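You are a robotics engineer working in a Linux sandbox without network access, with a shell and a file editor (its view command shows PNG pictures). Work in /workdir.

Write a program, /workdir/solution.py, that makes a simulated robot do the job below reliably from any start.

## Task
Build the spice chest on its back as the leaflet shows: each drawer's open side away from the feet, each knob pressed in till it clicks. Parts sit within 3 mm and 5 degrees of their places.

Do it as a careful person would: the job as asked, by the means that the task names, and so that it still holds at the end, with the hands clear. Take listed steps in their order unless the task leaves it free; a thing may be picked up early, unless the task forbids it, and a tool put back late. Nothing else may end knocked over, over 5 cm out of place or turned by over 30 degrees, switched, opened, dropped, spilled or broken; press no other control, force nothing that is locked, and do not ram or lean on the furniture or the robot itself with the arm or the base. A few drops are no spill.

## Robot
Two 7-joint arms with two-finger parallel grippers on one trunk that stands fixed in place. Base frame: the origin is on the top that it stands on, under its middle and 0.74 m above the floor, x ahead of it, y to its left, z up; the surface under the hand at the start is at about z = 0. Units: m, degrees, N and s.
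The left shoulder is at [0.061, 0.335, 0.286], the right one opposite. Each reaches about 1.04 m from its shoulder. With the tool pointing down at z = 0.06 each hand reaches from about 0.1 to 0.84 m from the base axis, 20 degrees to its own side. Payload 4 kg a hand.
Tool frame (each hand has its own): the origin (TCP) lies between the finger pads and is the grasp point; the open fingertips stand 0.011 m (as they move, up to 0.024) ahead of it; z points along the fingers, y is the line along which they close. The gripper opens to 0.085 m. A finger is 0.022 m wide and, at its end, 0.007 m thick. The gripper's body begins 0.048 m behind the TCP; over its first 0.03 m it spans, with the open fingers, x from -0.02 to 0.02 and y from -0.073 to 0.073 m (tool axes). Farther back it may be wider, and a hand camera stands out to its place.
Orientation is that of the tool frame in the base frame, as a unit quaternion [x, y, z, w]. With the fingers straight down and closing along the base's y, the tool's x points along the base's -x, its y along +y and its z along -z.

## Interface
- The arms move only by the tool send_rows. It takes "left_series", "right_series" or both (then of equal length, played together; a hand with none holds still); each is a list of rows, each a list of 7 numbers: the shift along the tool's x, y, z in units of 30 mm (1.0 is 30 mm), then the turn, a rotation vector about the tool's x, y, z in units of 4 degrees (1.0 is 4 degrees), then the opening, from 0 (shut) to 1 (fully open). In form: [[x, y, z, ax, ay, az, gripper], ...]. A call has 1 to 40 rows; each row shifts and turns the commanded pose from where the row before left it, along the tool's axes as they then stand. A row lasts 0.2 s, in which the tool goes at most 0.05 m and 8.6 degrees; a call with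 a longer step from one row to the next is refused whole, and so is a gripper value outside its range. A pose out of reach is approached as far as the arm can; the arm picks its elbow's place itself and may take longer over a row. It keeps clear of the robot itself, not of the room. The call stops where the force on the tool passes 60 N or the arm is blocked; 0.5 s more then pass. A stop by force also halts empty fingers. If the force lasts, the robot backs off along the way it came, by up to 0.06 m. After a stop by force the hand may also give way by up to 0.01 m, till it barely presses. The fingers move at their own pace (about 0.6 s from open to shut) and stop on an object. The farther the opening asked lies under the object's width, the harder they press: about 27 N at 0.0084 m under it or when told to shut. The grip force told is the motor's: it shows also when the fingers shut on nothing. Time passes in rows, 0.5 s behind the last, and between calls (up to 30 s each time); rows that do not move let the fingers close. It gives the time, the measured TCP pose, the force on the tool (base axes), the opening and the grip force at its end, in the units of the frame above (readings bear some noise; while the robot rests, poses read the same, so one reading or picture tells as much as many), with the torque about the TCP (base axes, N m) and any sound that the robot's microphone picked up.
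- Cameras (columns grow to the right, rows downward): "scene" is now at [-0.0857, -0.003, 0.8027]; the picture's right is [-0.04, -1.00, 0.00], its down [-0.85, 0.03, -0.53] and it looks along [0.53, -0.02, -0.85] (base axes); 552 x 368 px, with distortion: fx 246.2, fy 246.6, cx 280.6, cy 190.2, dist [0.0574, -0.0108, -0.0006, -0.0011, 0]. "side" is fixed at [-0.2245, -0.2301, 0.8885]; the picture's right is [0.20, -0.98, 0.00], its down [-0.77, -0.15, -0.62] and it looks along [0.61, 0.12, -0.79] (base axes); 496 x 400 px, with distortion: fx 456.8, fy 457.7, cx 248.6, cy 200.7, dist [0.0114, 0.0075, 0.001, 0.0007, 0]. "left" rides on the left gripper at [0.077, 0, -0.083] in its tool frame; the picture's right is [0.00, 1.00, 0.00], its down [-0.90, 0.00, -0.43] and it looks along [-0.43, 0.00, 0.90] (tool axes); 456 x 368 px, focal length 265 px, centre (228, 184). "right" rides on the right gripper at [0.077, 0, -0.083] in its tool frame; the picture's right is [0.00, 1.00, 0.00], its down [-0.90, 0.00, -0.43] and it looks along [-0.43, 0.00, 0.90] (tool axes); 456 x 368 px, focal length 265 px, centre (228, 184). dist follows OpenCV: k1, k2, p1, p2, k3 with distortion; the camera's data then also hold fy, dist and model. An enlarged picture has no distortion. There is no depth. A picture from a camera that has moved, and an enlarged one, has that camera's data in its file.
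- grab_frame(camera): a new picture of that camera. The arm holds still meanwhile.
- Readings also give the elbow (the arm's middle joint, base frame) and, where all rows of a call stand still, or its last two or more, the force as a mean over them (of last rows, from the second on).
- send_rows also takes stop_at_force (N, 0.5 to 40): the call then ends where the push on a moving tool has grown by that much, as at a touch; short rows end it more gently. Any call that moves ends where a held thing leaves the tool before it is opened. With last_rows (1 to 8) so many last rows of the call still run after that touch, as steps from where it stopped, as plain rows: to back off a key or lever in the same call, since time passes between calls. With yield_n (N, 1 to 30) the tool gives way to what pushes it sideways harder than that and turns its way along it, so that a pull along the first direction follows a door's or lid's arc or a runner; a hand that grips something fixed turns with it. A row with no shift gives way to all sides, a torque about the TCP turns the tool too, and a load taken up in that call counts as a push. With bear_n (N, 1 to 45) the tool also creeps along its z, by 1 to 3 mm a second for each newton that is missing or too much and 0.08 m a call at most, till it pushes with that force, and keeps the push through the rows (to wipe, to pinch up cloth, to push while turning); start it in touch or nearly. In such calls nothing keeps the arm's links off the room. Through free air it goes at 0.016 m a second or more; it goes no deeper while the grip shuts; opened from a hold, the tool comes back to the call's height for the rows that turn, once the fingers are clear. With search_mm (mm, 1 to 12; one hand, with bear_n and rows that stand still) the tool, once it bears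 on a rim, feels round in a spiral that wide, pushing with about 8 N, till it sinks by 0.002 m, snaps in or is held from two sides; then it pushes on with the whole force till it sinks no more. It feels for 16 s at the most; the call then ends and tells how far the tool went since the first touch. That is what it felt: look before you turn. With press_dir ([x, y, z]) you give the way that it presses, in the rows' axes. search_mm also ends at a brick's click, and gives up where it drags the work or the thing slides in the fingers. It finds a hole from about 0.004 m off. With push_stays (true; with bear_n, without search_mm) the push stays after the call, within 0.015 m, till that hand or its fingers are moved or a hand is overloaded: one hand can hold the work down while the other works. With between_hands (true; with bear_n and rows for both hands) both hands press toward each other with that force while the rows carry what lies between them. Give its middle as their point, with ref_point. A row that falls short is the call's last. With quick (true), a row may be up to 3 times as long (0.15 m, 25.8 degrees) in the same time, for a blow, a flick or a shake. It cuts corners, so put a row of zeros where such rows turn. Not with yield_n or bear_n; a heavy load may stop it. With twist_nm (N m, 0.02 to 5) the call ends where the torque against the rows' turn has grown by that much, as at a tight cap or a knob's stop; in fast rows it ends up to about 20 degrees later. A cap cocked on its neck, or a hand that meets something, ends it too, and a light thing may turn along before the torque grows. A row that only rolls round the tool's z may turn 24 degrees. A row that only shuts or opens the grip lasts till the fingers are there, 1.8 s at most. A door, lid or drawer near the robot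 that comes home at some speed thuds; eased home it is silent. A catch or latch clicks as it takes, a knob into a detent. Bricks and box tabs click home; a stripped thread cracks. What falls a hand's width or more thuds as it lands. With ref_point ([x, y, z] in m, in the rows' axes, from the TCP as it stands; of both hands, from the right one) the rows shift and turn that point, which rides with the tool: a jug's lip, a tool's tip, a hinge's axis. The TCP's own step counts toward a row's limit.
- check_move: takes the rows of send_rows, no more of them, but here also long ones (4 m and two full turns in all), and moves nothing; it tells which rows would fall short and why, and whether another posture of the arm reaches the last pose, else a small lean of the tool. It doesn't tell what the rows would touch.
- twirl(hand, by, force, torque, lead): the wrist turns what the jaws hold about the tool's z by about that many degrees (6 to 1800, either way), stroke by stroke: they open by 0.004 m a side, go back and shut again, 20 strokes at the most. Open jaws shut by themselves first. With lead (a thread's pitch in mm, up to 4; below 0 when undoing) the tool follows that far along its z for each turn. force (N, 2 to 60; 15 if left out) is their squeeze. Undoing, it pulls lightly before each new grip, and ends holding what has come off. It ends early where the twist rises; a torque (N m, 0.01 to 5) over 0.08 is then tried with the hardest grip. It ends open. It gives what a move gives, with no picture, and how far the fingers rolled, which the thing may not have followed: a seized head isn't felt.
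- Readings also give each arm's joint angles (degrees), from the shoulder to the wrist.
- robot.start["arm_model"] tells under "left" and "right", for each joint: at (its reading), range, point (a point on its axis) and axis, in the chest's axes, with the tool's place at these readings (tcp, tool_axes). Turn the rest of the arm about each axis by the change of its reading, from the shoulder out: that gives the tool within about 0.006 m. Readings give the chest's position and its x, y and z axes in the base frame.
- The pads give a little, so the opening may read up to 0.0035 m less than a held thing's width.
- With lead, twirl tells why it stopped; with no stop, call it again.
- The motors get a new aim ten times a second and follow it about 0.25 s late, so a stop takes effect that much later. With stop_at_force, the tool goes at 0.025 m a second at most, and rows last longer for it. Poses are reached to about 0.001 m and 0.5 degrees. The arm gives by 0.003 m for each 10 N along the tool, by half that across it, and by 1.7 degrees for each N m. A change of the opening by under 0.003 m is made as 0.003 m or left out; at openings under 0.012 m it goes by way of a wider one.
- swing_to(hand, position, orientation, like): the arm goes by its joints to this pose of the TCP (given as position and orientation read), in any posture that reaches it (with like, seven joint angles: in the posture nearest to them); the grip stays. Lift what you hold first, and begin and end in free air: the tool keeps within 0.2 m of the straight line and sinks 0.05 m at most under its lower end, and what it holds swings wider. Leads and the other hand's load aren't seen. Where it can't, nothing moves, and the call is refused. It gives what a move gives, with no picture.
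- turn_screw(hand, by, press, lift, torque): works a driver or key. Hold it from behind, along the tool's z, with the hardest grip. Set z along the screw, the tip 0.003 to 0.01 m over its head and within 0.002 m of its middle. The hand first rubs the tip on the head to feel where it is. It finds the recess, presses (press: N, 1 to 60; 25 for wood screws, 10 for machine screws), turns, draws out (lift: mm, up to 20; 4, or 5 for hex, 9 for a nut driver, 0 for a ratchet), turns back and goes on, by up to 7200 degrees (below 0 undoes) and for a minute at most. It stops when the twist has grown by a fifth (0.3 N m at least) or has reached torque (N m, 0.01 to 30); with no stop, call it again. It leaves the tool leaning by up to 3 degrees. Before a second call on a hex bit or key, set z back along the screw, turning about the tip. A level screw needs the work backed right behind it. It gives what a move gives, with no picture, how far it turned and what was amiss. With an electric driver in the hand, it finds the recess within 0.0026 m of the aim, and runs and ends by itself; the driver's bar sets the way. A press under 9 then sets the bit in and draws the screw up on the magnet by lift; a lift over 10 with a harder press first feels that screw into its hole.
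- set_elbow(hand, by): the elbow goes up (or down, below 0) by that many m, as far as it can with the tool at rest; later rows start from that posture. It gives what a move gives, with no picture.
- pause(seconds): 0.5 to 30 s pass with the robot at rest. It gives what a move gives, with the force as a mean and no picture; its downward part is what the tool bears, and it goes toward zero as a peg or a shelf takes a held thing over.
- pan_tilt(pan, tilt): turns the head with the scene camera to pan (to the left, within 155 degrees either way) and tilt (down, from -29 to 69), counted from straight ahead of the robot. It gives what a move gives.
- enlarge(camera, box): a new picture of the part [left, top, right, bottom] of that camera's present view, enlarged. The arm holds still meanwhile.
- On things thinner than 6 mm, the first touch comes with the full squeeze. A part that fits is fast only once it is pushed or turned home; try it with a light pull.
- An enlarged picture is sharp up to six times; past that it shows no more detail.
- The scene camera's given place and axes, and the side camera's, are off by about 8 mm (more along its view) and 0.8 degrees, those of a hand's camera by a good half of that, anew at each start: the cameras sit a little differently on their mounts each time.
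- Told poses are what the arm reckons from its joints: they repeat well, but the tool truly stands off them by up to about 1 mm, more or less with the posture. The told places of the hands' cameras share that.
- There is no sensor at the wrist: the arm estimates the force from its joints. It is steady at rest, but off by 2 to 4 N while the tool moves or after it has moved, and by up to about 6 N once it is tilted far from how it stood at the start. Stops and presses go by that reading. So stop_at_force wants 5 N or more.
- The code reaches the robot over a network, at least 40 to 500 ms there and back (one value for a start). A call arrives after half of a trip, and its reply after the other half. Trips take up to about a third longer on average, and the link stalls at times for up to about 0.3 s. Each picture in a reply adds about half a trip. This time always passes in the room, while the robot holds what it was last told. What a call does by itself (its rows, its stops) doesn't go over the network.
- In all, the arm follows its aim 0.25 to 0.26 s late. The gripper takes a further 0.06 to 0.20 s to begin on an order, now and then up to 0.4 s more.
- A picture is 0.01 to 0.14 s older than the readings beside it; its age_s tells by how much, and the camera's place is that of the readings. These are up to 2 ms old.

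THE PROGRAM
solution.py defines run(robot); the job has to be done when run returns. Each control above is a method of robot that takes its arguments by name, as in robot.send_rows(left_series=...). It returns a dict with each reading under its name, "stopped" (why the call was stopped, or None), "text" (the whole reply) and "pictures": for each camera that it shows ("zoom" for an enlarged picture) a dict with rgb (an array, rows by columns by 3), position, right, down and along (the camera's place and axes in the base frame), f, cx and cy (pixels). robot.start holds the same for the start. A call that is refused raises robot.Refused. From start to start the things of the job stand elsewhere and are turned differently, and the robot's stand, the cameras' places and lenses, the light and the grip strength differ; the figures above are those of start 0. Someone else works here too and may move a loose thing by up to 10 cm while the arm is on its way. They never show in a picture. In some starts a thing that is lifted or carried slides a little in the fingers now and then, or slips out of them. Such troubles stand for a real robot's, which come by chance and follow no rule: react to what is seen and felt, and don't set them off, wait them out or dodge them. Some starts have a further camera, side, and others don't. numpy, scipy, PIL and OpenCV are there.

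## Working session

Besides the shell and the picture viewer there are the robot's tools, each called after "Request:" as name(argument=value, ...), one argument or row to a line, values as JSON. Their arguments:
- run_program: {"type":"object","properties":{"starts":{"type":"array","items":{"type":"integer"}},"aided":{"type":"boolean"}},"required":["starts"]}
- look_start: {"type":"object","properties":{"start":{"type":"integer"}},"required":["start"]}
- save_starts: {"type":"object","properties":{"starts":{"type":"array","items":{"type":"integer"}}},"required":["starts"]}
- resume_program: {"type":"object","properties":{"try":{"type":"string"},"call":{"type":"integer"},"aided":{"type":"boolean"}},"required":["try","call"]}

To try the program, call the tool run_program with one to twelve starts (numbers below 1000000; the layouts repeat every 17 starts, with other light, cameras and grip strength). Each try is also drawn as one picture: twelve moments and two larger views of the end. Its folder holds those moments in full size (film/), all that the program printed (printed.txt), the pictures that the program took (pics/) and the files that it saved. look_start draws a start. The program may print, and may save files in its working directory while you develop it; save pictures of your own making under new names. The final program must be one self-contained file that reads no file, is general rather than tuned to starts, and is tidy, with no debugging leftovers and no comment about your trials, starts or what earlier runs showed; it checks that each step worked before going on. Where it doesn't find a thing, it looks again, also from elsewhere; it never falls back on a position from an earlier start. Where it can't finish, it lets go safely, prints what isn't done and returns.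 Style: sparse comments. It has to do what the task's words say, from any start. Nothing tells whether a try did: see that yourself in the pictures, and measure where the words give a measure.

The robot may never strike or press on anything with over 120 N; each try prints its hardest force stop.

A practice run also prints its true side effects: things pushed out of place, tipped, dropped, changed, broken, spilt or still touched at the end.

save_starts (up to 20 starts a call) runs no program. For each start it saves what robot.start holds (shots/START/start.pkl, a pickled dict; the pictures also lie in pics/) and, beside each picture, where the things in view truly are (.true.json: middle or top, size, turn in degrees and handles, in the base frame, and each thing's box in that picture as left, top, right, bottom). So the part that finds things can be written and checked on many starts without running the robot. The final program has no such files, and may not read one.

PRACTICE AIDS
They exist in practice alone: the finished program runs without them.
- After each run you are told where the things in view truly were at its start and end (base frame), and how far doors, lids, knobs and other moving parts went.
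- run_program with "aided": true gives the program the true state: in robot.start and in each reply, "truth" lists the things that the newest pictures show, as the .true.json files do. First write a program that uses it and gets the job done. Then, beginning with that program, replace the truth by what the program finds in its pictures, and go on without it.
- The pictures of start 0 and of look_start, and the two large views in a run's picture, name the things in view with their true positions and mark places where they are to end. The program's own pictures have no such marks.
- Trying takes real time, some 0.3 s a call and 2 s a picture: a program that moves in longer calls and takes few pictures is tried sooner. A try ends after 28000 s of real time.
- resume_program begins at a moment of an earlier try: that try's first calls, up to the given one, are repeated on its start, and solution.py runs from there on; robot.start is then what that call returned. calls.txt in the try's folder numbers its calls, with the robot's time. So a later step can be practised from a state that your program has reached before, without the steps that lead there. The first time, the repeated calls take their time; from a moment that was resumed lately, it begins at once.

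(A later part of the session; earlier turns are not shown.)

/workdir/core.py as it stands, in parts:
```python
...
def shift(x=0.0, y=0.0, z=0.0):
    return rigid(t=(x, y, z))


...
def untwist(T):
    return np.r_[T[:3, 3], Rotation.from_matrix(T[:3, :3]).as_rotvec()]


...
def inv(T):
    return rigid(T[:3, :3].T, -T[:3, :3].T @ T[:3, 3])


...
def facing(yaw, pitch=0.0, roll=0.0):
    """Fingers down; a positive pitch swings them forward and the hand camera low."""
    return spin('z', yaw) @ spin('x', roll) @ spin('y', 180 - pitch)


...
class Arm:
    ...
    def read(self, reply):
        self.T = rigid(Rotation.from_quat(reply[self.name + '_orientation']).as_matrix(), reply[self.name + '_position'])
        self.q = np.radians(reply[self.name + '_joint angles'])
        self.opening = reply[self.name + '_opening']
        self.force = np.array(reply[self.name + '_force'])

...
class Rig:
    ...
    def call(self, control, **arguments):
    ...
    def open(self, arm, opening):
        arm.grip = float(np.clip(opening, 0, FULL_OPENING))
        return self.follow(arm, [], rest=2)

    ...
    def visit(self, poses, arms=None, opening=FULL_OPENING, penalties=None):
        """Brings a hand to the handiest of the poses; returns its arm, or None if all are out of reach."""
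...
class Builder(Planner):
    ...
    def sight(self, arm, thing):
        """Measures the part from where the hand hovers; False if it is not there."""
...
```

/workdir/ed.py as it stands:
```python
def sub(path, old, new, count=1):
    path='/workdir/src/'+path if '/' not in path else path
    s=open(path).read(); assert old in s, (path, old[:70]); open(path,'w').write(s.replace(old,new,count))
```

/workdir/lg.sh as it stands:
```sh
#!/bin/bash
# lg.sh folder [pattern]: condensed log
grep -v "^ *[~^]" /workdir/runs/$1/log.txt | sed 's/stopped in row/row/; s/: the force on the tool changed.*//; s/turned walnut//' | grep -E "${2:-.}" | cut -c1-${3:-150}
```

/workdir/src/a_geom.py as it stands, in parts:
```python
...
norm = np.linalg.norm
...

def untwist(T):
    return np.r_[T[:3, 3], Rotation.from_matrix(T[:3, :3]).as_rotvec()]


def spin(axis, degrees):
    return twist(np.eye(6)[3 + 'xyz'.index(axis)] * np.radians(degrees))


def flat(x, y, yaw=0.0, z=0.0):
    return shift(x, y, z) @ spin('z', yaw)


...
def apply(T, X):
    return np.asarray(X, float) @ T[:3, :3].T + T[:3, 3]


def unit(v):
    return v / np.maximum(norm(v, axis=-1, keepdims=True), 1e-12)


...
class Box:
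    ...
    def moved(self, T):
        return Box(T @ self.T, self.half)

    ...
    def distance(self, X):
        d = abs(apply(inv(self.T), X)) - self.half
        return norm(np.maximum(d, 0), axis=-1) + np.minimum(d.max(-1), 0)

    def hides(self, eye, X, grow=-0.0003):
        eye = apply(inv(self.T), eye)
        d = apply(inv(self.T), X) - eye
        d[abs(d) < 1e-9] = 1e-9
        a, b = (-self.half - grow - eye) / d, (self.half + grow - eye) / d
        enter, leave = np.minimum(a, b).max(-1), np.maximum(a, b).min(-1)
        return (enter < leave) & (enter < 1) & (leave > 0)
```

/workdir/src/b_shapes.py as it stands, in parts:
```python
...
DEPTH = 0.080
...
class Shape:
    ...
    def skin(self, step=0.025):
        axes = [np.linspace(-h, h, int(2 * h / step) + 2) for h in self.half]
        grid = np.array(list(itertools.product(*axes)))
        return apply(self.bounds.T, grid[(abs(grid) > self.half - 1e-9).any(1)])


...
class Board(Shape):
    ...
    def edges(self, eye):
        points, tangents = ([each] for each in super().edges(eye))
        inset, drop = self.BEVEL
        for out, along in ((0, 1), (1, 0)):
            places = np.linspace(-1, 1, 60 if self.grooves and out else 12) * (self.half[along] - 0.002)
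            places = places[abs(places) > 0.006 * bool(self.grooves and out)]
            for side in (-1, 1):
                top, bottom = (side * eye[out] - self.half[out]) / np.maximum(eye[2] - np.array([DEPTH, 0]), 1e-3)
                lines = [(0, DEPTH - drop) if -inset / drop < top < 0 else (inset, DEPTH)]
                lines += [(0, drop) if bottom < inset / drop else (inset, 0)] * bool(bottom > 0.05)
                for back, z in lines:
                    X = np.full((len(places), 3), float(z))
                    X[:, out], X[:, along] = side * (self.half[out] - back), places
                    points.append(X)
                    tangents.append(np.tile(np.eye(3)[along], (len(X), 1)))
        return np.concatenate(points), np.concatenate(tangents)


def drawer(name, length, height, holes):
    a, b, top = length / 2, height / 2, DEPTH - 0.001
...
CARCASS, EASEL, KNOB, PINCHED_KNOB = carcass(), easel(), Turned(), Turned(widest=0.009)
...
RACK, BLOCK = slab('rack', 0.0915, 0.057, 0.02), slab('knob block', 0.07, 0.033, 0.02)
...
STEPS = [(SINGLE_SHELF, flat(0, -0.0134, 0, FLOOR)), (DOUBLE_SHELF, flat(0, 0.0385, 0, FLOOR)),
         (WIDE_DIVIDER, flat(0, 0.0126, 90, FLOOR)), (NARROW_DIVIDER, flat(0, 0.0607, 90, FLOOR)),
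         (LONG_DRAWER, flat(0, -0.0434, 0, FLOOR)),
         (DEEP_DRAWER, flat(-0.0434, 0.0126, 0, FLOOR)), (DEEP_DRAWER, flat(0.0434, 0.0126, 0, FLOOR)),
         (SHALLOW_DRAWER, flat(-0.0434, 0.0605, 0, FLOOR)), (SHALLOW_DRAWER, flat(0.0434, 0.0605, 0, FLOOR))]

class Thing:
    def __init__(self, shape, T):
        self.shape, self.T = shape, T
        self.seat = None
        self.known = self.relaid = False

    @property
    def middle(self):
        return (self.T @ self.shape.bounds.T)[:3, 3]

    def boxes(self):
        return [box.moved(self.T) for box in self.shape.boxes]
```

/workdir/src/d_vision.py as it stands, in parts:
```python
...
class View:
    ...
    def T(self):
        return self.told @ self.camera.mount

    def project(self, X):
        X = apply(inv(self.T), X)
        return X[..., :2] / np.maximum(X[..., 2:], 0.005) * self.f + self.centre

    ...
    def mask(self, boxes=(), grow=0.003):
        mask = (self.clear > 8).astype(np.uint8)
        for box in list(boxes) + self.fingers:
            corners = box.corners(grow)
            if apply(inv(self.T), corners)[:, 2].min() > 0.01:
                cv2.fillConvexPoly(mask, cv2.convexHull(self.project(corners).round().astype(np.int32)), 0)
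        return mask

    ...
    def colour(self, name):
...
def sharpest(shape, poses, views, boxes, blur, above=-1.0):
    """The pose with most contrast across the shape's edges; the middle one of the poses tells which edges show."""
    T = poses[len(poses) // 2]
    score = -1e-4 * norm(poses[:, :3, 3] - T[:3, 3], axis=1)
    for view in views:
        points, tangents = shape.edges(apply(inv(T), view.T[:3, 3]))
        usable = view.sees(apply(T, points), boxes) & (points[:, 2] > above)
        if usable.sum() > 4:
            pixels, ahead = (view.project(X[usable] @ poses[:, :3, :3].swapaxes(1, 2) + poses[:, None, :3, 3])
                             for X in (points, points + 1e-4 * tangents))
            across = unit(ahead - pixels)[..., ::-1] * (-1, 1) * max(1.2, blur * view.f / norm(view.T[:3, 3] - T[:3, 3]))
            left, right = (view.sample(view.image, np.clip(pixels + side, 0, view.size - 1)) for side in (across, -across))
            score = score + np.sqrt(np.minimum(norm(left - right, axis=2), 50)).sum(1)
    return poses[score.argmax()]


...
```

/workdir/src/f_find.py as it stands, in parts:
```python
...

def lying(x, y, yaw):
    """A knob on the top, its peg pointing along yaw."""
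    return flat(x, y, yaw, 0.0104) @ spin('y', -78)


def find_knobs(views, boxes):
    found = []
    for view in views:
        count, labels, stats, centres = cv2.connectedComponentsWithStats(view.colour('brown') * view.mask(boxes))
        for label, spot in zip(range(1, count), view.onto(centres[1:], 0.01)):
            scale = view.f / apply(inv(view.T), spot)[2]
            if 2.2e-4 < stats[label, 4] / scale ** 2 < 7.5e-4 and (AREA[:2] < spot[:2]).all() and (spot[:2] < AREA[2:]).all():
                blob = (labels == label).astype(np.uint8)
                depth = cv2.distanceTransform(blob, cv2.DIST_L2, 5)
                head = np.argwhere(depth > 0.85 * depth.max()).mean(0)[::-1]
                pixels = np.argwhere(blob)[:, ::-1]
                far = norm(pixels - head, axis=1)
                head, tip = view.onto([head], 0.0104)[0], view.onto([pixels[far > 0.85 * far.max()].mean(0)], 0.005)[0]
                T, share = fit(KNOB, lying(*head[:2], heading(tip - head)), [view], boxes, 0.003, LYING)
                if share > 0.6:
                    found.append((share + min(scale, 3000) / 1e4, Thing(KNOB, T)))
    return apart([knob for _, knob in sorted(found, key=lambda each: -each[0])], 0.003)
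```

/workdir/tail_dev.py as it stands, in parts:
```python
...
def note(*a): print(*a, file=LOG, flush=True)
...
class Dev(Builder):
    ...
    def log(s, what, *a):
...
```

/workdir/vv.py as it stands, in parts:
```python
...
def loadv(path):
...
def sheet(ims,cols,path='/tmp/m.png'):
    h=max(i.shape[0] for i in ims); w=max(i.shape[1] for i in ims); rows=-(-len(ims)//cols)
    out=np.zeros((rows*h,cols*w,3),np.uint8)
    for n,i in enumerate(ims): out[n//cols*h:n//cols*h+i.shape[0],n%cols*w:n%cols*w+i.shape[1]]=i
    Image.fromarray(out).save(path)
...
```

```bash
cd /workdir; ./lg.sh 018_start3 "." 170 | sed -n '1,22p'; echo; ./lg.sh 018_start5 "hold|above|down|call|step|grip|lost|done|plan" 150 | head -60
```

```text
[55 146s] groove 1 0.8681 0.0235
[55 146s] step 0
[55 146s] plan single groove shelf left 1.0 False
[60 164s] sight 0.9219 [ 1.46 -0.29 -0.02  0.01 -0.    0.03]
[65 171s] grip 0.008 0.008 [-0.39 -0.44  0.19  0.06 -0.21 -0.07]
  call 67 send_rows row 14 (left hand): the held thing left the tool
[70 179s] lost single groove shelf was [399.71 492.06  45.85] hand [264.9 225.5 272.8] ([0.293, 0.261, 0.091], -83.0, 41)
[72 186s] plan single groove shelf left 1.0 False
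[75 192s] sight 0.3733 [-7.96  0.06 -0.    0.    0.    0.12]
[76 192s] missing single groove shelf was [400.07 478.54  45.85] ([0.293, 0.261, 0.091], -83.0, 41)
Traceback (most recent call last):
  File "solution.py", line 1749, in run
    b.build()
  File "solution.py", line 1673, in build
    self.finish(0)
  File "solution.py", line 1679, in finish
    self.install(shape, seat)
  File "solution.py", line 1652, in install
    self.hunt(f'a {shape.name}', lambda: self.loose(shape), self.last_seen)
  File "solution.py", line 1198, in hunt
    raise Trouble(f'{what} is not to be found')
<run_path>.Trouble: a single groove shelf is not to be found

[54 169s] step 0
[54 169s] plan single groove shelf left 0.0 False
[60 184s] grip 0.0079 0.008 [ 0.05  0.24 -0.   -0.02 -0.16  0.23]
[66 195s] hold 0.7927 [ 0.31 -0.35 -2.38 -0.01 -0.3  -0.37] 0.7927 0.6667
[71 202s] above single groove shelf [  0.49  -0.59 125.  ] 1.0 0
[72 206s] down 0.0 [ 0.16  0.17 72.3 ] [-0.4 -0.5  0.6]
[73 206s] hold 0.8313 [-0.06  0.15 -1.11 -0.01  0.01  0.02] 0.8313 0.8095
[74 212s] down 0.0 [ 0.46  0.07 -1.3 ] [ 0.4 -0.8  0.3]
[77 216s] done single groove shelf [-0.51 -0.63 40.  ] 1.0 0
[77 216s] step 1
[77 216s] plan double groove shelf left 0.0 False
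[86 235s] grip 0.0079 0.008 [-0.31  0.1  -0.06 -0.02 -0.15 -0.11]
[92 247s] hold 0.75 [  7.87  -0.1  -15.07   0.01  -3.38  -0.06] 0.5185 0.75
[97 254s] above double groove shelf [ -6.67   0.24 127.  ] 0.0 3
[98 258s] down 0.0 [-0.61 -0.53 72.44] [-0.5 -1.4  0.3]
[99 258s] hold 0.7978 [-0.2  -0.02 -0.58  0.    0.04 -0.02] 0.7978 0.7041
  call 100 send_rows row 14 (left hand)
[100 262s] down 0.0 [ 0.59 -0.83 28.84] [ 2.2 -0.7  1.4]
  call 101 send_rows row 3 (left hand)
[101 264s] down 0.0 [-0.11 -0.43 28.94] [ 0.2 -0.8  1.5]
[104 267s] hold 0.6598 [-38.28  -0.44   1.16   0.07  19.92   0.57] 0.5275 0.6598
[109 275s] above double groove shelf [ -4.67   0.31 137.  ] -1.0 16
[110 279s] down 0.0 [ 0.73  0.03 72.49] [ 0.7 -1.5  1.2]
[111 279s] hold 0.8611 [-11.12   0.4    6.96   0.15  11.51  -0.3 ] 0.798 0.8611
[114 282s] hold 0.875 [ 0.38  0.19 -0.36  0.04 -0.32 -0.18] 0.875 0.7527
[119 290s] above double groove shelf [ -2.71   1.38 131.  ] 0.0 5
[120 294s] down 0.0 [-1.03  0.43 71.59] [ 1.2 -1.9 -1.8]
[121 294s] hold 0.8286 [-0.07 -0.13  0.87  0.07 -0.4   0.32] 0.8286 0.8431
  call 122 send_rows row 14 (left hand)
[122 299s] down 0.0 [-0.13  0.23 26.89] [ 0.9 -2.1  2.3]
  call 123 send_rows row 3 (left hand)
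[123 300s] down 0.0 [-0.33 -0.07 26.89] [ 1.5 -1.5  0.7]
[126 304s] hold 0.8952 [-31.37  -0.26  -7.98   0.19  19.8    0.17] 0.4074 0.8952
[131 311s] above double groove shelf [ -7.7    1.21 145.  ] -1.0 15
[132 315s] down 0.0 [ 0.76  0.03 71.97] [ 0.9 -1.8  0. ]
[133 315s] hold 0.8131 [-2.12  0.17  0.66  0.05  5.94 -0.32] 0.7692 0.8131
[136 319s] hold 0.8661 [ 3.73 -0.23 -4.21 -0.    2.66 -0.04] 0.8037 0.8661
[141 326s] above double groove shelf [-17.73   1.86 147.  ] -1.0 6
[142 330s] down 0.0 [-0.32 -0.24 71.91] [ 1.4 -1.7 -0.3]
[143 330s] hold 0.8174 [ 0.56 -0.18 -0.44 -0.11  0.83 -0.12] 0.8174 0.823
[144 333s] down 0.0 [-1.12 -2.44 61.41] [ 2.  -1.   0.1]
[145 334s] down 0.0 [-1.22 -4.04 53.61] [ 0.8 -2.9 -0.3]
[148 337s] hold 0.8596 [ 0.29 -0.1  -0.6  -0.05  0.53 -0.04] 0.8596 0.875
[153 344s] above double groove shelf [-19.66  -0.21 148.  ] 0.0 5
[154 348s] down 0.0 [-0.22 -0.47 72.13] [ 1.4 -2.6  0.2]
[155 348s] hold 0.8421 [ 0.33 -0.02 -0.39 -0.01  0.36  0.03] 0.8421 0.8584
[156 351s] down 0.0 [-1.22 -2.67 57.63] [ 1.7 -1.4  0.1]
[157 353s] down 0.0 [-0.52 -3.27 47.03] [ 3.2 -1.8  4.2]
[160 356s] hold 0.8482 [-1.76 -0.19 -2.26  0.02  0.36  0.13] 0.8482 0.8661
[165 363s] above double groove shelf [-18.7    0.82 150.  ] -1.0 6
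[166 367s] down 0.0 [-0.35  0.27 72.26] [ 0.5 -2.9 -0.3]
[167 367s] hold 0.7982 [ 0.19 -0.01 -0.2  -0.01  0.35  0.01] 0.7982 0.8273
[168 369s] down 0.0 [-0.75 -1.83 64.76] [ 1.5 -1.7  0.6]
[169 371s] down 0.0 [-1.05 -3.33 57.66] [ 1.8 -2.3  0.4]
[172 374s] hold 0.8684 [ 0.13  0.01  0.02 -0.01  0.2  -0.06] 0.8684 0.8839
[177 381s] above double groove shelf [-22.73   1.68 150.  ] 0.0 6
[178 385s] down 0.0 [-0.11 -0.04 72.42] [ 1.6 -2.2  0. ]
[179 385s] hold 0.7895 [ 0.14 -0.05 -0.14 -0.04  0.42  0.02] 0.7895 0.7946
[180 388s] down 0.0 [-0.31 -1.74 61.32] [ 2.3 -1.6 -0.4]
[181 389s] down 0.0 [-1.61 -3.14 50.22] [ 2.1 -1.7 -0.7]
```

```bash
cd /workdir && ./lg.sh 018_start6 "hold|above|down|call|step|grip|lost|done|plan" 150 | head -40; echo; ./lg.sh 018_start1 "hold|thumb|heard|lost|left the" 130 | head -50
```

```text
[60 171s] step 0
[60 171s] plan single groove shelf left 0.0 False
[69 190s] grip 0.008 0.008 [ 0.05  0.01 -0.37  0.24 -0.07  0.28]
[74 198s] hold 0.9412 [ 2.06 -0.31  0.71  0.   -0.3   0.07] 0.9412 0.913
[79 205s] above single groove shelf [ -1.36  -1.57 121.  ] 0.0 0
[80 208s] down 0.0 [ 1.18  0.45 72.52] [3.  1.8 1.5]
[81 208s] hold 0.806 [-0.48 -0.06  0.28  0.   -0.55  0.03] 0.806 0.7024
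[82 214s] down 0.0 [0.58 0.05 0.82] [0.2 1.6 6.1]
[85 217s] done single groove shelf [-0.21 -0.74 40.  ] 0.0 0
[85 217s] step 1
[85 217s] plan double groove shelf left 0.0 False
[92 231s] grip 0.008 0.008 [ 0.45 -0.16 -0.17  0.   -0.    0.03]
[97 239s] hold 0.9275 [-1.08  0.23  1.27 -0.   -0.01  0.02] 0.9275 0.942
[102 245s] above double groove shelf [  2.11   0.7  121.  ] 0.0 1
  call 103 send_rows row 10 (left hand)
[103 248s] down 0.0 [ 1.94  0.34 77.02] [0.8 0.6 0.6]
[106 251s] hold 0.942 [-0.88  0.04  0.09 -0.   -0.15  0.01] 0.942 0.9286
[111 257s] above double groove shelf [  4.09   0.39 121.  ] 0.0 0
[112 260s] down 0.0 [ 0.96 -0.36 73.65] [2.1 0.8 4.9]
[113 260s] hold 0.8571 [-9.69  0.15 -6.68  0.    5.45  0.16] 0.7647 0.8571
[116 264s] hold 0.8082 [ 1.97 -0.12  0.24  0.   -0.38 -0.19] 0.7037 0.8082
[121 270s] above double groove shelf [ 10.17   0.44 129.  ] 0.0 10
[122 274s] down 0.0 [ 0.26 -0.09 71.12] [0.1 0.8 0. ]
[123 274s] hold 0.8028 [-0.16  0.12 -0.46  0.   -0.49  0.12] 0.8028 0.6279
  call 124 send_rows row 14 (left hand)
[124 278s] down 0.0 [ 2.96  0.41 27.82] [0.  0.3 1.8]
  call 125 send_rows row 3 (left hand)
[125 280s] down 0.0 [ 3.06  0.11 27.82] [-0.1  0.3  1.1]
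[128 282s] hold 0.7172 [ 27.14   0.77 -10.96  -0.1  -13.92   0.63] 0.1892 0.7172
[133 289s] above double groove shelf [  5.22  -1.01 145.  ] -1.0 19
[134 292s] down 0.0 [ 0.12 -0.4  72.15] [ 0.3 -0.1  1.2]
[135 292s] hold 0.7129 [ 0.11  0.17 -0.16  0.03 -0.17  0.12] 0.7129 0.693
  call 136 send_rows row 16 (left hand)
[136 297s] down 0.0 [ 1.42  0.1  20.35] [1.4 1.2 2.4]
  call 137 send_rows row 5 (left hand)
[137 299s] down 0.0 [ 1.12 -0.6  12.65] [1.1 1.5 2.1]
[140 302s] hold 0.5043 [ -6.19  -1.02 -15.13   0.05   8.15  -0.67] 0.2907 0.5043
[145 308s] above double groove shelf [  5.57   0.96 165.  ] 0.0 40
[146 312s] down 0.0 [-0.16  0.14 71.89] [-1.   1.4  0. ]
[147 312s] hold 0.5088 [-0.35  0.33 -0.02 -0.04 -0.31  0.21] 0.5088 0.5038

[70 200s] hold 0.9221 [-0.95 -0.29 -0.77  0.01 -0.03  0.07] 0.9221 0.9079
[77 211s] hold 0.9067 [ 0.32  0.03  0.04  0.   -0.   -0.06] 0.9067 0.82
[93 245s] hold 0.9459 [ 0.39  0.3   0.14 -0.    0.06 -0.06] 0.9459 0.8588
[100 256s] hold 0.9189 [-0.86 -0.07 -0.04  0.   -0.32 -0.19] 0.9189 0.6829
[115 289s] hold 0.9035 [ 1.19 -0.14  1.31 -0.14 -2.43 -0.48] 0.8534 0.9035
[124 302s] hold 0.9469 [ 0.02  0.   -0.14  0.    0.03 -0.12] 0.9469 0.9381
[146 345s] hold 0.8205 [ 0.52  0.28 -0.45  0.02  0.24  0.26] 0.8205 0.8205
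[155 359s] hold 0.7652 [ 0.27  0.16  0.11  0.04 -0.23  0.21] 0.7652 0.7652
[178 407s] hold 0.7895 [-1.96  0.02 -2.07  0.02  0.75  0.08] 0.7444 0.7895
[185 418s] hold 0.8571 [ 0.79 -0.    0.4   0.01 -0.53 -0.11] 0.8571 0.8647
[208 487s] hold 0.7812 [ 0.34 -0.01  0.14  0.02  0.12  0.03] 0.7812 0.7812
[253 608s] hold 0.8063 [-0.89  0.23  0.43  0.21  0.35 -0.01] 0.8063 0.8063
[278 665s] hold 0.8158 [-0.96 -0.13 -0.31  0.    0.21 -0.11] 0.8158 0.8355
[303 715s] hold 0.8347 [ 0.54 -0.7   0.23 -0.01 -0.1  -0.27] 0.8347 0.6875
[331 789s] hold 0.9635 [ 0.2  -0.07  0.31 -0.23 -0.96  0.  ] 0.9635 0.9632
[335 794s] hold 1.0 [-0.    0.03  0.01 -0.18  0.01 -0.  ] 1.0 1.0
  call 348 send_rows heard: snap row 23 (right hand)
[348 824s] thumb [0.31 0.72 0.06] [-1.   0.3  3.4] snap
[388 945s] hold 0.9789 [ 2.3  -0.14 -0.12  0.09 -0.97 -0.  ] 0.9789 1.0
[392 950s] hold 1.0 [-1.33  0.06 -0.64 -0.04 -0.64 -0.  ] 1.0 1.0
  call 405 send_rows heard: snap row 25 (right hand)
[405 979s] thumb [ 0.77  0.61 -0.01] [ 0.1 -2.1  6. ] snap
[421 1026s] hold 1.0 [ 0.05 -0.1  -0.42 -0.08 -4.32 -0.  ] 1.0 1.0
[425 1032s] hold 1.0 [-0.07 -0.01 -0.01 -0.02  0.03  0.  ] 1.0 1.0
  call 438 send_rows heard: snap row 25 (right hand)
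[438 1060s] thumb [ 0.14  1.11 -0.18] [-1.  -0.7  7.2] snap
[453 1094s] hold 0.9839 [ 0.6  -0.12 -0.99 -0.4  -1.31 -0.  ] 0.9839 0.9839
[457 1100s] hold 0.9838 [-0.17  0.   -0.06  0.03 -0.13 -0.  ] 0.9838 0.9839
  call 471 send_rows heard: snap row 24 (right hand)
[471 1131s] thumb [0.56 0.69 0.21] [-1.  -1.5  3.8] snap
[485 1160s] hold 1.0 [ 0.55 -0.08  0.02  0.34 -1.94 -0.  ] 1.0 1.0
[489 1165s] hold 1.0 [-0.05 -0.03 -0.    0.06  0.05  0.  ] 1.0 1.0
  call 502 send_rows heard: snap row 23 (right hand)
[502 1194s] thumb [1.   0.43 0.16] [-0.5  1.3  1.6] snap
[517 1232s] hold 1.0 [ 1.22 -0.13 -0.63 -1.2  -3.17 -0.  ] 1.0 1.0
[521 1237s] hold 0.978 [ 0.2   0.03  0.11 -0.05  0.19  0.  ] 0.978 0.8723
  call 534 send_rows heard: snap
[534 1267s] thumb [1.09 1.61 0.36] [-3.1 -2.6 24.1] snap
```

```bash
cd /workdir && ./lg.sh 018_start6 "near|above|chest" 120 | sed -n '1,20p'; echo; ./lg.sh 018_start1 "near|above|down" 120 | sed -n '1,14p'; cat > t_a.py <<'E'
from vv import *
ims=[]
for run,tags in (('018_start6',(74,97,106,113)),('018_start5',(66,92))):
    d,cams,views=loadv('runs/'+run)
    for v in views:
        if v.tag in tags: ims.append(v.rgb)
sheet(ims,3)
E
python t_a.py
```

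```text
[74 198s] chest 0.9344 [316.24 -21.37   0.  ] 9.2597
[76 202s] near [ 0.5   0.54 -0.02  0.28 -0.27  0.25]
[77 204s] near [-0.56 -0.45 -0.61 -0.22  0.26 -0.32]
[78 205s] near [ 0.72  0.47  0.78  0.28 -0.27  0.25]
[79 205s] above single groove shelf [ -1.36  -1.57 121.  ] 0.0 0
[97 239s] chest 0.9757 [315.18 -21.62   0.16] 9.1058
[99 243s] near [ 0.63  0.06  0.08 -0.1  -0.14  0.03]
[100 244s] near [-0.67 -0.05 -0.23 -0.14  0.43  0.03]
[101 245s] near [ 0.4   0.23  0.28  0.36 -0.1   0.03]
[102 245s] above double groove shelf [  2.11   0.7  121.  ] 0.0 1
[106 251s] chest 0.9797 [315.04 -21.79   0.32] 9.0921
[108 255s] near [ 0.21 -0.32  0.05 -0.03  0.29 -0.11]
[109 256s] near [ 0.49 -0.17 -0.15  0.02 -0.28 -0.11]
[110 257s] near [ 0.03 -0.45  0.05 -0.03  0.29 -0.11]
[111 257s] above double groove shelf [  4.09   0.39 121.  ] 0.0 0
[116 264s] chest 0.9755 [315.09 -21.7    0.4 ] 9.0867
[118 268s] near [-0.4  -0.47 -0.28  0.18  0.11  0.35]
[119 269s] near [ 0.12  0.22 -0.13  0.08 -0.35 -0.1 ]
[120 270s] near [-0.03  0.5  -0.11  0.16  0.11 -0.1 ]
[121 270s] above double groove shelf [ 10.17   0.44 129.  ] 0.0 10

[72 204s] near [-0.43  0.33  0.77 -0.1   0.12  0.04]
[73 206s] near [-0.43  0.33 -1.03 -0.1   0.12  0.04]
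[74 207s] near [ 0.87  0.13  0.27  0.35 -0.45  0.04]
[75 207s] above single groove shelf [  1.   -0.6 123. ] 0.0 0
[76 211s] down 0.0 [-0.53  0.17 72.33] [0.4 1.3 0.7]
[78 217s] down 0.0 [-0.23 -0.03 -1.17] [0.3 0.2 3.8]
[95 250s] near [ 0.57  0.1  -0.   -0.    0.04  0.08]
[96 251s] near [-0.33 -0.2  -0.4  -0.    0.04  0.08]
[97 252s] near [-0.04  0.2  -0.   -0.    0.04  0.08]
[98 252s] above double groove shelf [  1.    0.5 122. ] 0.0 0
[99 256s] down 0.0 [ 0.37 -0.1  71.6 ] [0.1 0.9 1.2]
[101 262s] down 0.0 [ 0.27  0.1  -0.3 ] [-0.5  0.9  6.9]
[117 294s] near [-0.06  0.12 -0.58 -0.19 -0.18  0.13]
[118 295s] near [-0.21 -0.08  0.72 -0.19 -0.18  0.13]
```

View /tmp/m.png

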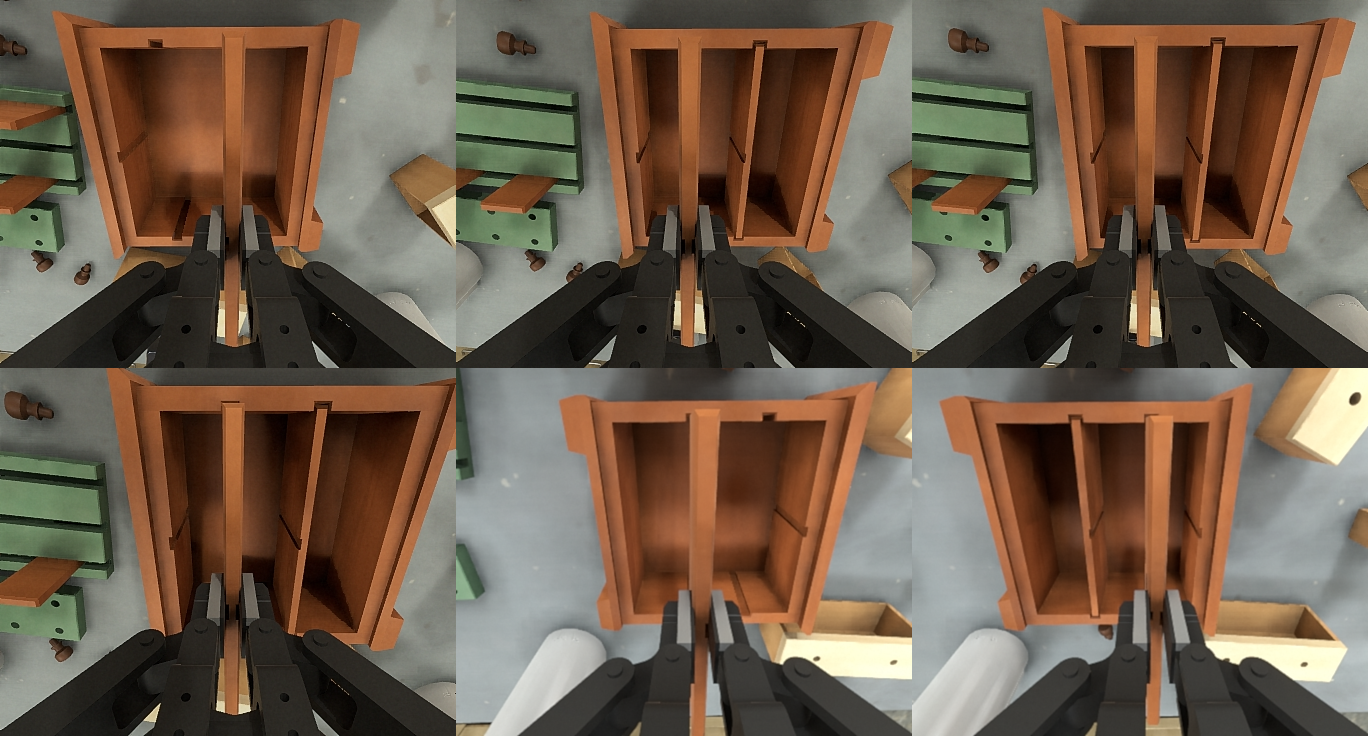

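```bash
cd /workdir && cat > dev_hook.py <<'E'
def experiment(b):
    arm=b.visit([shift(0.4,0.2,0.25)@facing(20)],[b.arms[0]])
    for name,row in (('x',[0.00025/0.03,0,0,0,0,0,1]),('z',[0,0,0.00025/0.03,0,0,0,1]),('ry',[0,0,0,0,0.1/4,0,1]),('rz',[0,0,0,0,0,0.1/4,1])):
        T0=arm.T
        for sign in [1]*14+[-1]*8:
            r=list(np.array(row[:6])*sign)+[1]
            b.call('send_rows',left_series=[r,[0]*6+[1]])
            note('Q',name,sign,(untwist(inv(T0)@arm.T)*(1000,1000,1000,57.3,57.3,57.3)).round(2),(arm.T[:3,3]*1000).round(1))
experiment(b); raise SystemError
E
echo "016_start0 0" > dev_resume
```

```text
(no output)
```

Request:
resume_program(
  try="016_start0",
  call=60,
)

```text
start 0: the program ran to its end; ended at 239 s after 89 calls; force stops 0; side effects: none; picture: runs/019_start0/film.png
truly, at the start (base frame, m): spice chest carcass middle [0.444, 0.035, 0.047], turned 84.0 degrees; single groove shelf middle [0.176, 0.049, 0.046], turned 5.0 degrees; double groove shelf middle [0.172, 0.091, 0.046], turned 5.0 degrees; wide divider middle [0.135, 0.003, 0.046], turned 5.0 degrees; narrow divider middle [0.225, 0.012, 0.046], turned 5.0 degrees; long drawer box middle [0.807, 0.195, 0.04], turned -110.0 degrees; deep drawer box middle [0.681, -0.026, 0.04], turned 61.0 degrees; deep drawer box middle [0.819, -0.051, 0.04], turned 167.0 degrees; shallow drawer box middle [0.641, 0.07, 0.04], turned -178.0 degrees; shallow drawer box middle [0.655, -0.161, 0.04], turned -10.0 degrees; turned walnut knob middle [0.327, -0.124, 0.008], turned -148.0 degrees; turned walnut knob middle [0.136, -0.179, 0.008], turned -98.0 degrees; turned walnut knob middle [0.404, -0.197, 0.008], turned -27.0 degrees; turned walnut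 knob middle [0.286, -0.066, 0.008], turned -134.0 degrees; turned walnut knob middle [0.222, 0.157, 0.008], turned -122.0 degrees; turned walnut knob middle [0.096, -0.159, 0.008], turned -6.0 degrees
truly, at the end (base frame, m): spice chest carcass middle [0.444, 0.035, 0.047], turned 84.0 degrees; single groove shelf middle [0.176, 0.049, 0.046], turned 5.0 degrees; double groove shelf middle [0.172, 0.091, 0.046], turned 5.0 degrees; wide divider middle [0.135, 0.003, 0.046], turned 5.0 degrees; narrow divider middle [0.225, 0.012, 0.046], turned 5.0 degrees; long drawer box middle [0.807, 0.195, 0.04], turned -110.0 degrees; deep drawer box middle [0.681, -0.026, 0.04], turned 61.0 degrees; deep drawer box middle [0.819, -0.051, 0.04], turned 167.0 degrees; shallow drawer box middle [0.641, 0.07, 0.04], turned -178.0 degrees; shallow drawer box middle [0.655, -0.161, 0.04], turned -10.0 degrees; turned walnut knob middle [0.327, -0.124, 0.008], turned -148.0 degrees; turned walnut knob middle [0.136, -0.179, 0.008], turned -98.0 degrees; turned walnut knob middle [0.404, -0.197, 0.008], turned -27.0 degrees; turned walnut knob middle [0.286, -0.066, 0.008], turned -134.0 degrees; turned walnut knob middle [0.222, 0.157, 0.008], turned -122.0 degrees; turned walnut knob middle [0.096, -0.159, 0.008], turned -6.0 degrees
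hook.py').read(), globals(), locals())
                                               ~~~~^^^^^^^^^^^^^^^^^^^^^^^^^^^^^^^^^^^^^^^^^^^^^^^^^^^^^^^^^^
  File "<string>", line 9, in <module>
SystemError

clock 239.4 calls 149 pictures 0
```

```bash
cd /workdir && rm dev_hook.py; ./lg.sh 019_start0 "^Q" 120 | uniq -c
```

```text
      2 Q x 1 [ 0.07 -0.19  0.    0.02 -0.11 -0.  ] [399.8 200.8 250.7]
      1 Q x 1 [ 0.16 -0.15  0.    0.02 -0.11 -0.  ] [399.7 200.8 250.7]
      1 Q x 1 [ 0.83 -0.23  0.1   0.02 -0.11 -0.  ] [399.1 200.5 250.6]
      1 Q x 1 [ 0.73 -0.26  0.3   0.02 -0.11 -0.  ] [399.2 200.5 250.4]
      1 Q x 1 [ 0.73 -0.26  0.2   0.02 -0.11 -0.  ] [399.2 200.5 250.5]
      1 Q x 1 [ 1.52 -0.08  0.21  0.02 -0.11 -0.  ] [398.4 200.4 250.5]
      1 Q x 1 [ 1.49  0.01  0.21  0.02 -0.11 -0.  ] [398.4 200.5 250.5]
      1 Q x 1 [ 1.98 -0.77  0.41  0.02 -0.11 -0.  ] [398.2 199.6 250.3]
      1 Q x 1 [ 2.04 -0.64  0.41  0.02 -0.11 -0.  ] [398.1 199.7 250.3]
      1 Q x 1 [ 1.95 -0.67  0.41  0.02 -0.11 -0.  ] [398.2 199.7 250.3]
      2 Q x 1 [ 2.95 -0.2   0.42  0.02 -0.11 -0.  ] [397.1 199.8 250.3]
      1 Q x 1 [ 2.85 -0.24  0.42  0.02 -0.11 -0.  ] [397.2 199.8 250.3]
      3 Q x -1 [ 2.85 -0.24  0.42  0.02 -0.11 -0.  ] [397.2 199.8 250.3]
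      1 Q x -1 [ 1.95 -0.67  0.41  0.02 -0.11 -0.  ] [398.2 199.7 250.3]
      4 Q x -1 [ 1.95 -0.67  0.31  0.02 -0.11 -0.  ] [398.2 199.7 250.4]
      3 Q z 1 [0. 0. 0. 0. 0. 0.] [398.2 199.7 250.4]
      3 Q z 1 [-0.1   0.28  0.5   0.    0.    0.  ] [398.2 200.  249.9]
      1 Q z 1 [-0.26  0.12  1.4   0.    0.    0.  ] [398.4 199.9 249. ]
      4 Q z 1 [-0.26  0.12  1.3   0.    0.    0.  ] [398.4 199.9 249.1]
      1 Q z 1 [-0.15  0.37  2.5   0.    0.    0.  ] [398.2 200.1 247.9]
      2 Q z 1 [-0.15  0.37  2.4   0.    0.    0.  ] [398.2 200.1 248. ]
      1 Q z -1 [-0.15  0.37  2.5   0.    0.    0.  ] [398.2 200.1 247.9]
      2 Q z -1 [-0.15  0.37  2.4   0.    0.    0.  ] [398.2 200.1 248. ]
      1 Q z -1 [-0.36  0.08  1.6   0.    0.    0.  ] [398.5 199.9 248.8]
      4 Q z -1 [-0.36  0.08  1.7   0.    0.    0.  ] [398.5 199.9 248.7]
      6 Q ry 1 [0. 0. 0. 0. 0. 0.] [398.5 199.9 248.7]
      1 Q ry 1 [-0.19 -0.07 -0.   -0.19  0.43 -0.  ] [398.7 199.9 248.7]
      4 Q ry 1 [-0.09 -0.03 -0.   -0.19  0.43 -0.  ] [398.6 199.9 248.7]
      1 Q ry 1 [-0.32 -0.01  0.1   0.14  1.19 -0.11] [398.8 200.  248.6]
      2 Q ry 1 [-0.22  0.03 -0.    0.16  1.07 -0.11] [398.7 200.  248.7]
      3 Q ry -1 [-0.22  0.03 -0.    0.16  1.07 -0.11] [398.7 200.  248.7]
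      1 Q ry -1 [-0.42  0.27 -0.3  -0.12  0.68 -0.13] [398.8 200.3 249. ]
      3 Q ry -1 [-0.51  0.24 -0.4  -0.12  0.68 -0.13] [398.9 200.3 249.1]
      1 Q ry -1 [-0.42  0.27 -0.4   0.19  0.27 -0.13] [398.8 200.3 249.1]
      2 Q rz 1 [0. 0. 0. 0. 0. 0.] [398.8 200.3 249.1]
      4 Q rz 1 [-0.    0.    0.1  -0.    0.    0.47] [398.8 200.3 249. ]
      1 Q rz 1 [ 0.    0.    0.   -0.    0.    0.47] [398.8 200.3 249.1]
      5 Q rz 1 [-0.    0.    0.1  -0.    0.    0.94] [398.8 200.3 249. ]
      2 Q rz 1 [-0.    0.    0.1  -0.01  0.    1.53] [398.8 200.3 249. ]
      2 Q rz -1 [-0.    0.    0.1  -0.01  0.    1.53] [398.8 200.3 249. ]
      5 Q rz -1 [-0.    0.    0.1  -0.    0.    0.94] [398.8 200.3 249. ]
      1 Q rz -1 [-0.    0.    0.1  -0.11 -0.02  0.47] [398.8 200.3 249. ]
```

```bash
cd /workdir && cp -r src src_018 && python - <<'E'
from ed import sub
def between(path,a,b,new):
    p='/workdir/src/'+path; s=open(p).read(); i=s.index(a); j=s.index(b,i) if b else len(s); open(p,'w').write(s[:i]+new+s[j:])
open('ed.py','a').write('''
def between(path,a,b,new):
    p='/workdir/src/'+path; s=open(p).read(); i=s.index(a); j=s.index(b,i) if b else len(s); open(p,'w').write(s[:i]+new+s[j:])
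''')
between('b_shapes.py',"            for side in (-1, 1):\n                top, bottom","        return np.concatenate(points), np.concatenate(tangents)\n\n\ndef drawer","""            for side, end in itertools.product((-1, 1), repeat=2):
                beside, beyond = side * eye[out] - self.half[out], end * (eye[2] - DEPTH / 2) - DEPTH / 2
                if beyond > 0 or beside > -0.05 * beyond:
                    outer = (beside < 0) == (beside * drop + beyond * inset > 0)
                    X = np.full((len(places), 3), DEPTH / 2 + end * (DEPTH / 2 - drop * outer))
                    X[:, out], X[:, along] = side * (self.half[out] - inset * (not outer)), places
                    points.append(X)
                    tangents.append(np.tile(np.eye(3)[along], (len(X), 1)))
""")
between('b_shapes.py',"class Thing:",None,'''KIT = collections.Counter([shape for shape, _ in STEPS] + [KNOB] * 6)


def lying(x, y, yaw, level=0.0):
    """A knob on its side, its peg pointing along yaw."""
    return flat(x, y, yaw, level + 0.0104) @ spin('y', -78)


def about_middle(T):
    return shift(z=DEPTH / 2) @ T @ shift(z=-DEPTH / 2)


class Thing:
    def __init__(self, shape, T):
        self.shape, self.T = shape, T
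        self.seat = None
        self.known = self.relaid = False
        self.failures = []

    @property
    def middle(self):
        return (self.T @ self.shape.bounds.T)[:3, 3]

    @property
    def fallen(self):
        """Whether it is otherwise than upright or, for a knob, on its side on the top."""
        if self.shape is KNOB:
            return abs(self.T[2, 3] - 0.0104) > 0.002 or abs(self.T[2, 2] - 0.21) > 0.15
        return self.T[2, 2] < 0.998 or self.T[2, 3] > 0.01

    def boxes(self):
        return [box.moved(self.T) for box in self.shape.boxes]
''')
between('f_find.py',"def lying(x, y, yaw):","def find_knobs","")
sub('a_geom.py','''    def hides(self, eye, X, grow=-0.0003):
        eye = apply(inv(self.T), eye)
        d = apply(inv(self.T), X) - eye
        d[abs(d) < 1e-9] = 1e-9
        a, b = (-self.half - grow - eye) / d, (self.half + grow - eye) / d
        enter, leave = np.minimum(a, b).max(-1), np.maximum(a, b).min(-1)
        return (enter < leave) & (enter < 1) & (leave > 0)
''','''    def cross(self, eye, X, grow=0.0):
        """The share of the way from the eye to each point at which it enters the box, and through which face."""
        eye = apply(inv(self.T), eye)
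        d = apply(inv(self.T), X) - eye
        d[abs(d) < 1e-9] = 1e-9
        a, b = (-self.half - grow - eye) / d, (self.half + grow - eye) / d
        enter, leave = np.minimum(a, b), np.maximum(a, b).min(-1)
        return np.where((enter.max(-1) < leave) & (leave > 0), enter.max(-1), np.inf), enter.argmax(-1)

    def hides(self, eye, X, grow=-0.0003):
        return self.cross(eye, X, grow)[0] < 1
''')
sub('a_geom.py','''def untwist(T):''','''def rigids(rotations, places):
    T = np.tile(np.eye(4), (len(places), 1, 1))
    T[:, :3, :3], T[:, :3, 3] = rotations.as_matrix(), places
    return T


def untwist(T):''')
sub('a_geom.py','''def unit(v):''','''def apply_each(poses, X):
    return X @ poses[:, :3, :3].swapaxes(1, 2) + poses[:, None, :3, 3]


def unit(v):''')
sub('d_vision.py','''            pixels, ahead = (view.project(X[usable] @ poses[:, :3, :3].swapaxes(1, 2) + poses[:, None, :3, 3])
                             for X in (points, points + 1e-4 * tangents))''','''            pixels, ahead = (view.project(apply_each(poses, X[usable])) for X in (points, points + 1e-4 * tangents))''')
E
cat > src/f_search.py <<'E'


# ---------------------------------------------------------------- searching for a part that may lie in any way

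FREE = (0.004, 0.004, 0.004, 0.08, 0.08, 0.08)
BEARINGS = 8
CHANCE = np.random.default_rng(0)


class Clues:
    """What a view shows beside the known things: patches of a part's colour, and edges by their bearing."""

    def __init__(self, view, colour, things):
        self.view, (width, height) = view, view.size
        grid = np.dstack(np.meshgrid(np.arange(0.5, width, 2), np.arange(0.5, height, 2)))
        ends = apply(view.T, np.dstack([(grid - view.centre) / view.f, np.ones(grid.shape[:2])]))
        depth, faces, twin = np.full(grid.shape[:2], 9.0), np.zeros(grid.shape[:2]), np.zeros(grid.shape[:2])
        solids = [(box, thing.shape.colour) for thing in things for box in thing.boxes()]
        for n, (box, own) in enumerate(solids):
            share, face = box.cross(view.T[:3, 3], ends)
            nearer = share < depth
            depth[nearer], faces[nearer] = share[nearer], 3 * n + 1 + face[nearer]
            twin[nearer] = own in (colour, None) or own != 'green' and colour != 'red'
        full = lambda image: cv2.resize(image.astype(np.float32), (width, height), interpolation=cv2.INTER_NEAREST)
        grown = lambda image, n: cv2.dilate(image, np.ones((n, n)))
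        clear = cv2.erode(view.mask(), np.ones((5, 5))) > 0
        self.depth = grown(full(depth), 3) * clear
        foreign = view.colour('bare') | view.colour('green')
        if colour == 'pale':
            own, foreign = view.colour('cream') & ~foreign, (foreign | view.colour('red')) & (view.image[..., 1] < 235)
        else:
            own = view.colour(colour) | view.colour('red')
            foreign |= view.colour('cream') & ~own
        self.stray = own & (grown(full(twin), 7) == 0) & clear
        self.patches = self.stray - 1.5 * (foreign & ~own)
        self.distances = self.edge_distances(clear & (grown(full(faces), 5) == -grown(-full(faces), 5)))

    def edge_distances(self, where):
        light = np.log(cv2.GaussianBlur(self.view.image, (0, 0), 0.7) + 30) * 400
        slopes = [cv2.Sobel(light, cv2.CV_32F, *order) for order in ((1, 0), (0, 1))]
        channel = np.hypot(*slopes).argmax(2)[..., None]
        dx, dy = (np.take_along_axis(slope, channel, 2)[..., 0] for slope in slopes)
        edges = (cv2.Canny(dx.astype(np.int16), dy.astype(np.int16), 25, 55, L2gradient=True) > 0) & where
        bearing = np.arctan2(dx, -dy) / np.pi * BEARINGS
        return np.array([cv2.distanceTransform((~edges | (abs((bearing - k + 4) % BEARINGS - 4) > 0.9)).astype(np.uint8),
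                                               cv2.DIST_L2, 3) for k in range(BEARINGS)])

    def look_up(self, poses, X):
        """For points of the posed part: pixels, their rows and columns, depths, and whether they are in sight."""
        X = apply_each(poses, X)
        depth = np.maximum(X[..., 2], 0.02)
        pixels = X[..., :2] / depth[..., None] * self.view.f + self.view.centre
        u, v = np.moveaxis(np.clip(pixels + 0.5, 0, self.view.size - 1).astype(int), -1, 0)
        inside = (u > 0) & (v > 0) & (u < self.view.size[0] - 1) & (v < self.view.size[1] - 1)
        return pixels, v, u, depth, inside & (self.depth[v, u] > depth - 0.004)

    def score(self, hull, poses, blur):
        poses = inv(self.view.T) @ poses
        eyes = -np.einsum('nji,nj->ni', poses[:, :3, :3], poses[:, :3, 3])
        turned = lambda points, normals: eyes @ normals.T - (points * normals).sum(1)
        _, v, u, depth, seen = self.look_up(poses, hull.points)
        areas = np.maximum(turned(hull.points, hull.normals), 0) * hull.areas * self.view.f ** 2 / depth ** 3
        score = 0.04 * (areas * seen * self.patches[v, u]).sum(1)
        if len(hull.middles):
            pixels, v, u, _, seen = self.look_up(poses, hull.middles)
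            along = self.look_up(poses, hull.middles + hull.spans)[0] - pixels
            bearing = np.round(np.arctan2(along[..., 1], along[..., 0]) / np.pi * BEARINGS).astype(int) % BEARINGS
            seen &= np.maximum(*[turned(hull.middles, normals) for normals in hull.flanks]) > 0
            near = 1 / (1 + (self.distances[bearing, v, u] / blur) ** 2)
            score += (norm(along, axis=2) * seen * (near - 0.3)).sum(1)
        return score


class Hull:
    """Points spread over the faces of a shape's boxes and, but for a knob, along their edges."""

    def __init__(self, shape):
        faces, edges, axes = [], [], np.eye(3)
        for box, (i, j, k) in itertools.product(shape.boxes, ((0, 1, 2), (1, 2, 0), (2, 0, 1))):
            counts = np.clip(np.ceil(box.half / (0.005 if shape is KNOB else 0.011)), 1, 6).astype(int)
            steps = [((np.arange(n) + 0.5) * 2 / n - 1) * half for n, half in zip(counts, box.half)]
            cell, out = 2 * box.half / counts, axes * box.half
            for side, a, b in itertools.product((-1, 1), steps[j], steps[k]):
                faces.append((box.T[:3, 3] + side * out[i] + a * axes[j] + b * axes[k], side * axes[i], cell[j] * cell[k]))
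            for s, t, a in itertools.product((-1, 1), (-1, 1), steps[i] if shape is not KNOB else ()):
                edges.append((box.T[:3, 3] + a * axes[i] + s * out[j] + t * out[k], cell[i] * axes[i], s * axes[j], t * axes[k]))
        self.points, self.normals, self.areas = map(np.array, zip(*faces))
        self.middles, self.spans, *self.flanks = np.reshape(edges, (-1, 4, 3)).swapaxes(0, 1)


def overlap(shape, poses, boxes):
    """How deep the posed part reaches into the top or the boxes."""
    X = apply_each(poses, shape.skin(0.03) * (0.5, 0.5, 1) if shape is KNOB else shape.skin(0.03))
    depth = -X[..., 2].min(1)
    for box in boxes:
        near = box.distance(poses[:, :3, 3]) < norm(shape.half) * 2
        depth[near] = np.maximum(depth[near], -box.distance(X[near]).min(1, initial=1))
    return depth


def search(shape, views, things, centre, guesses=()):
    """Breeds poses of the part that fit the views ever better; returns the best few."""
    hull, clues, middle = Hull(shape), [Clues(view, shape.colour, things) for view in views], shape.bounds.T
    boxes = [box for thing in things if thing.shape is not RACK for box in thing.boxes()]
    boxes = [box for box in boxes if box.distance(centre) < 0.25]

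    def merit(poses, blur):
        total = sum(each.score(hull, poses, blur) for each in clues)
        return total - len(views) * 4e4 * np.maximum(overlap(shape, poses, boxes) - 0.004, 0)

    spots = centre * (1, 1, 0) + CHANCE.uniform((-0.17, -0.17, 0), (0.17, 0.17, 0.14), (60000, 3))
    votes = sum(each.patches[v, u] * seen for each in clues for _, v, u, _, seen in [each.look_up(inv(each.view.T)[None], spots)])[0]
    odds = np.exp(1.5 * votes - norm(spots[:, :2] - centre[:2], axis=1) / 0.1)
    spots = spots[CHANCE.choice(len(spots), 8000, p=odds / odds.sum())]
    angles = CHANCE.uniform(-180, 180, (len(spots), 3))
    for axis, share in ((1, 0.4), (2, 0.8)):
        level = CHANCE.random(len(spots)) < share
        angles[level, axis] = 90 * np.round(angles[level, axis] / 90)
    poses = rigids(Rotation.from_euler('ZXY', angles, degrees=True), spots) @ inv(middle)
    poses = np.array(list(guesses) + list(poses[np.argsort(-merit(poses, 6))[:64]]))
    for count, blur in [(len(poses), 6)] * 6 + [(32, 4)] * 8 + [(16, 2.5)] * 10 + [(6, 1.5)] * 10:
        n = count * 40
        twists = CHANCE.normal(size=(n, 6)) * (CHANCE.random((n, 6)) < 0.35) * blur * 0.001 * np.exp(CHANCE.uniform(-1.5, 1.8, (n, 1)))
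        pivots = middle[:3, 3] + CHANCE.integers(-1, 2, (n, 3)) * shape.half
        turns = Rotation.from_rotvec(twists[:, 3:] / shape.half.max() * 1.5)
        changes = rigids(turns, pivots - turns.apply(pivots) + twists[:, :3]).reshape(count, -1, 4, 4)
        changes[:, 0] = np.eye(4)
        brood = poses[:count, None] @ changes
        scores = merit(brood.reshape(-1, 4, 4), blur).reshape(count, -1)
        poses = brood[np.arange(count), scores.argmax(1)][np.argsort(-scores.max(1))]
    return poses, np.sort(scores.max(1))[::-1]
E
./build.sh tail_dev.py; cat > t_a.py <<'E'
from vv import *
ims=[]
d,cams,views=loadv('runs/018_start3')
print([(v.tag,v.camera.name) for v in views][18:])
for v in views:
    if v.tag>=72 and len(ims)<9: ims.append(v.rgb)
sheet(ims,3)
E
python t_a.py
```

```text
[(49, 'left'), (51, 'left'), (53, 'left'), (55, 'left'), (60, 'left'), (72, 'left'), (75, 'left'), (78, 'left'), (80, 'left'), (82, 'left'), (86, 'left'), (88, 'left'), (91, 'left'), (95, 'left'), (99, 'left'), (101, 'left'), (105, 'left'), (109, 'left'), (112, 'left'), (114, 'left'), (121, 'right'), (123, 'right'), (125, 'right')]
```

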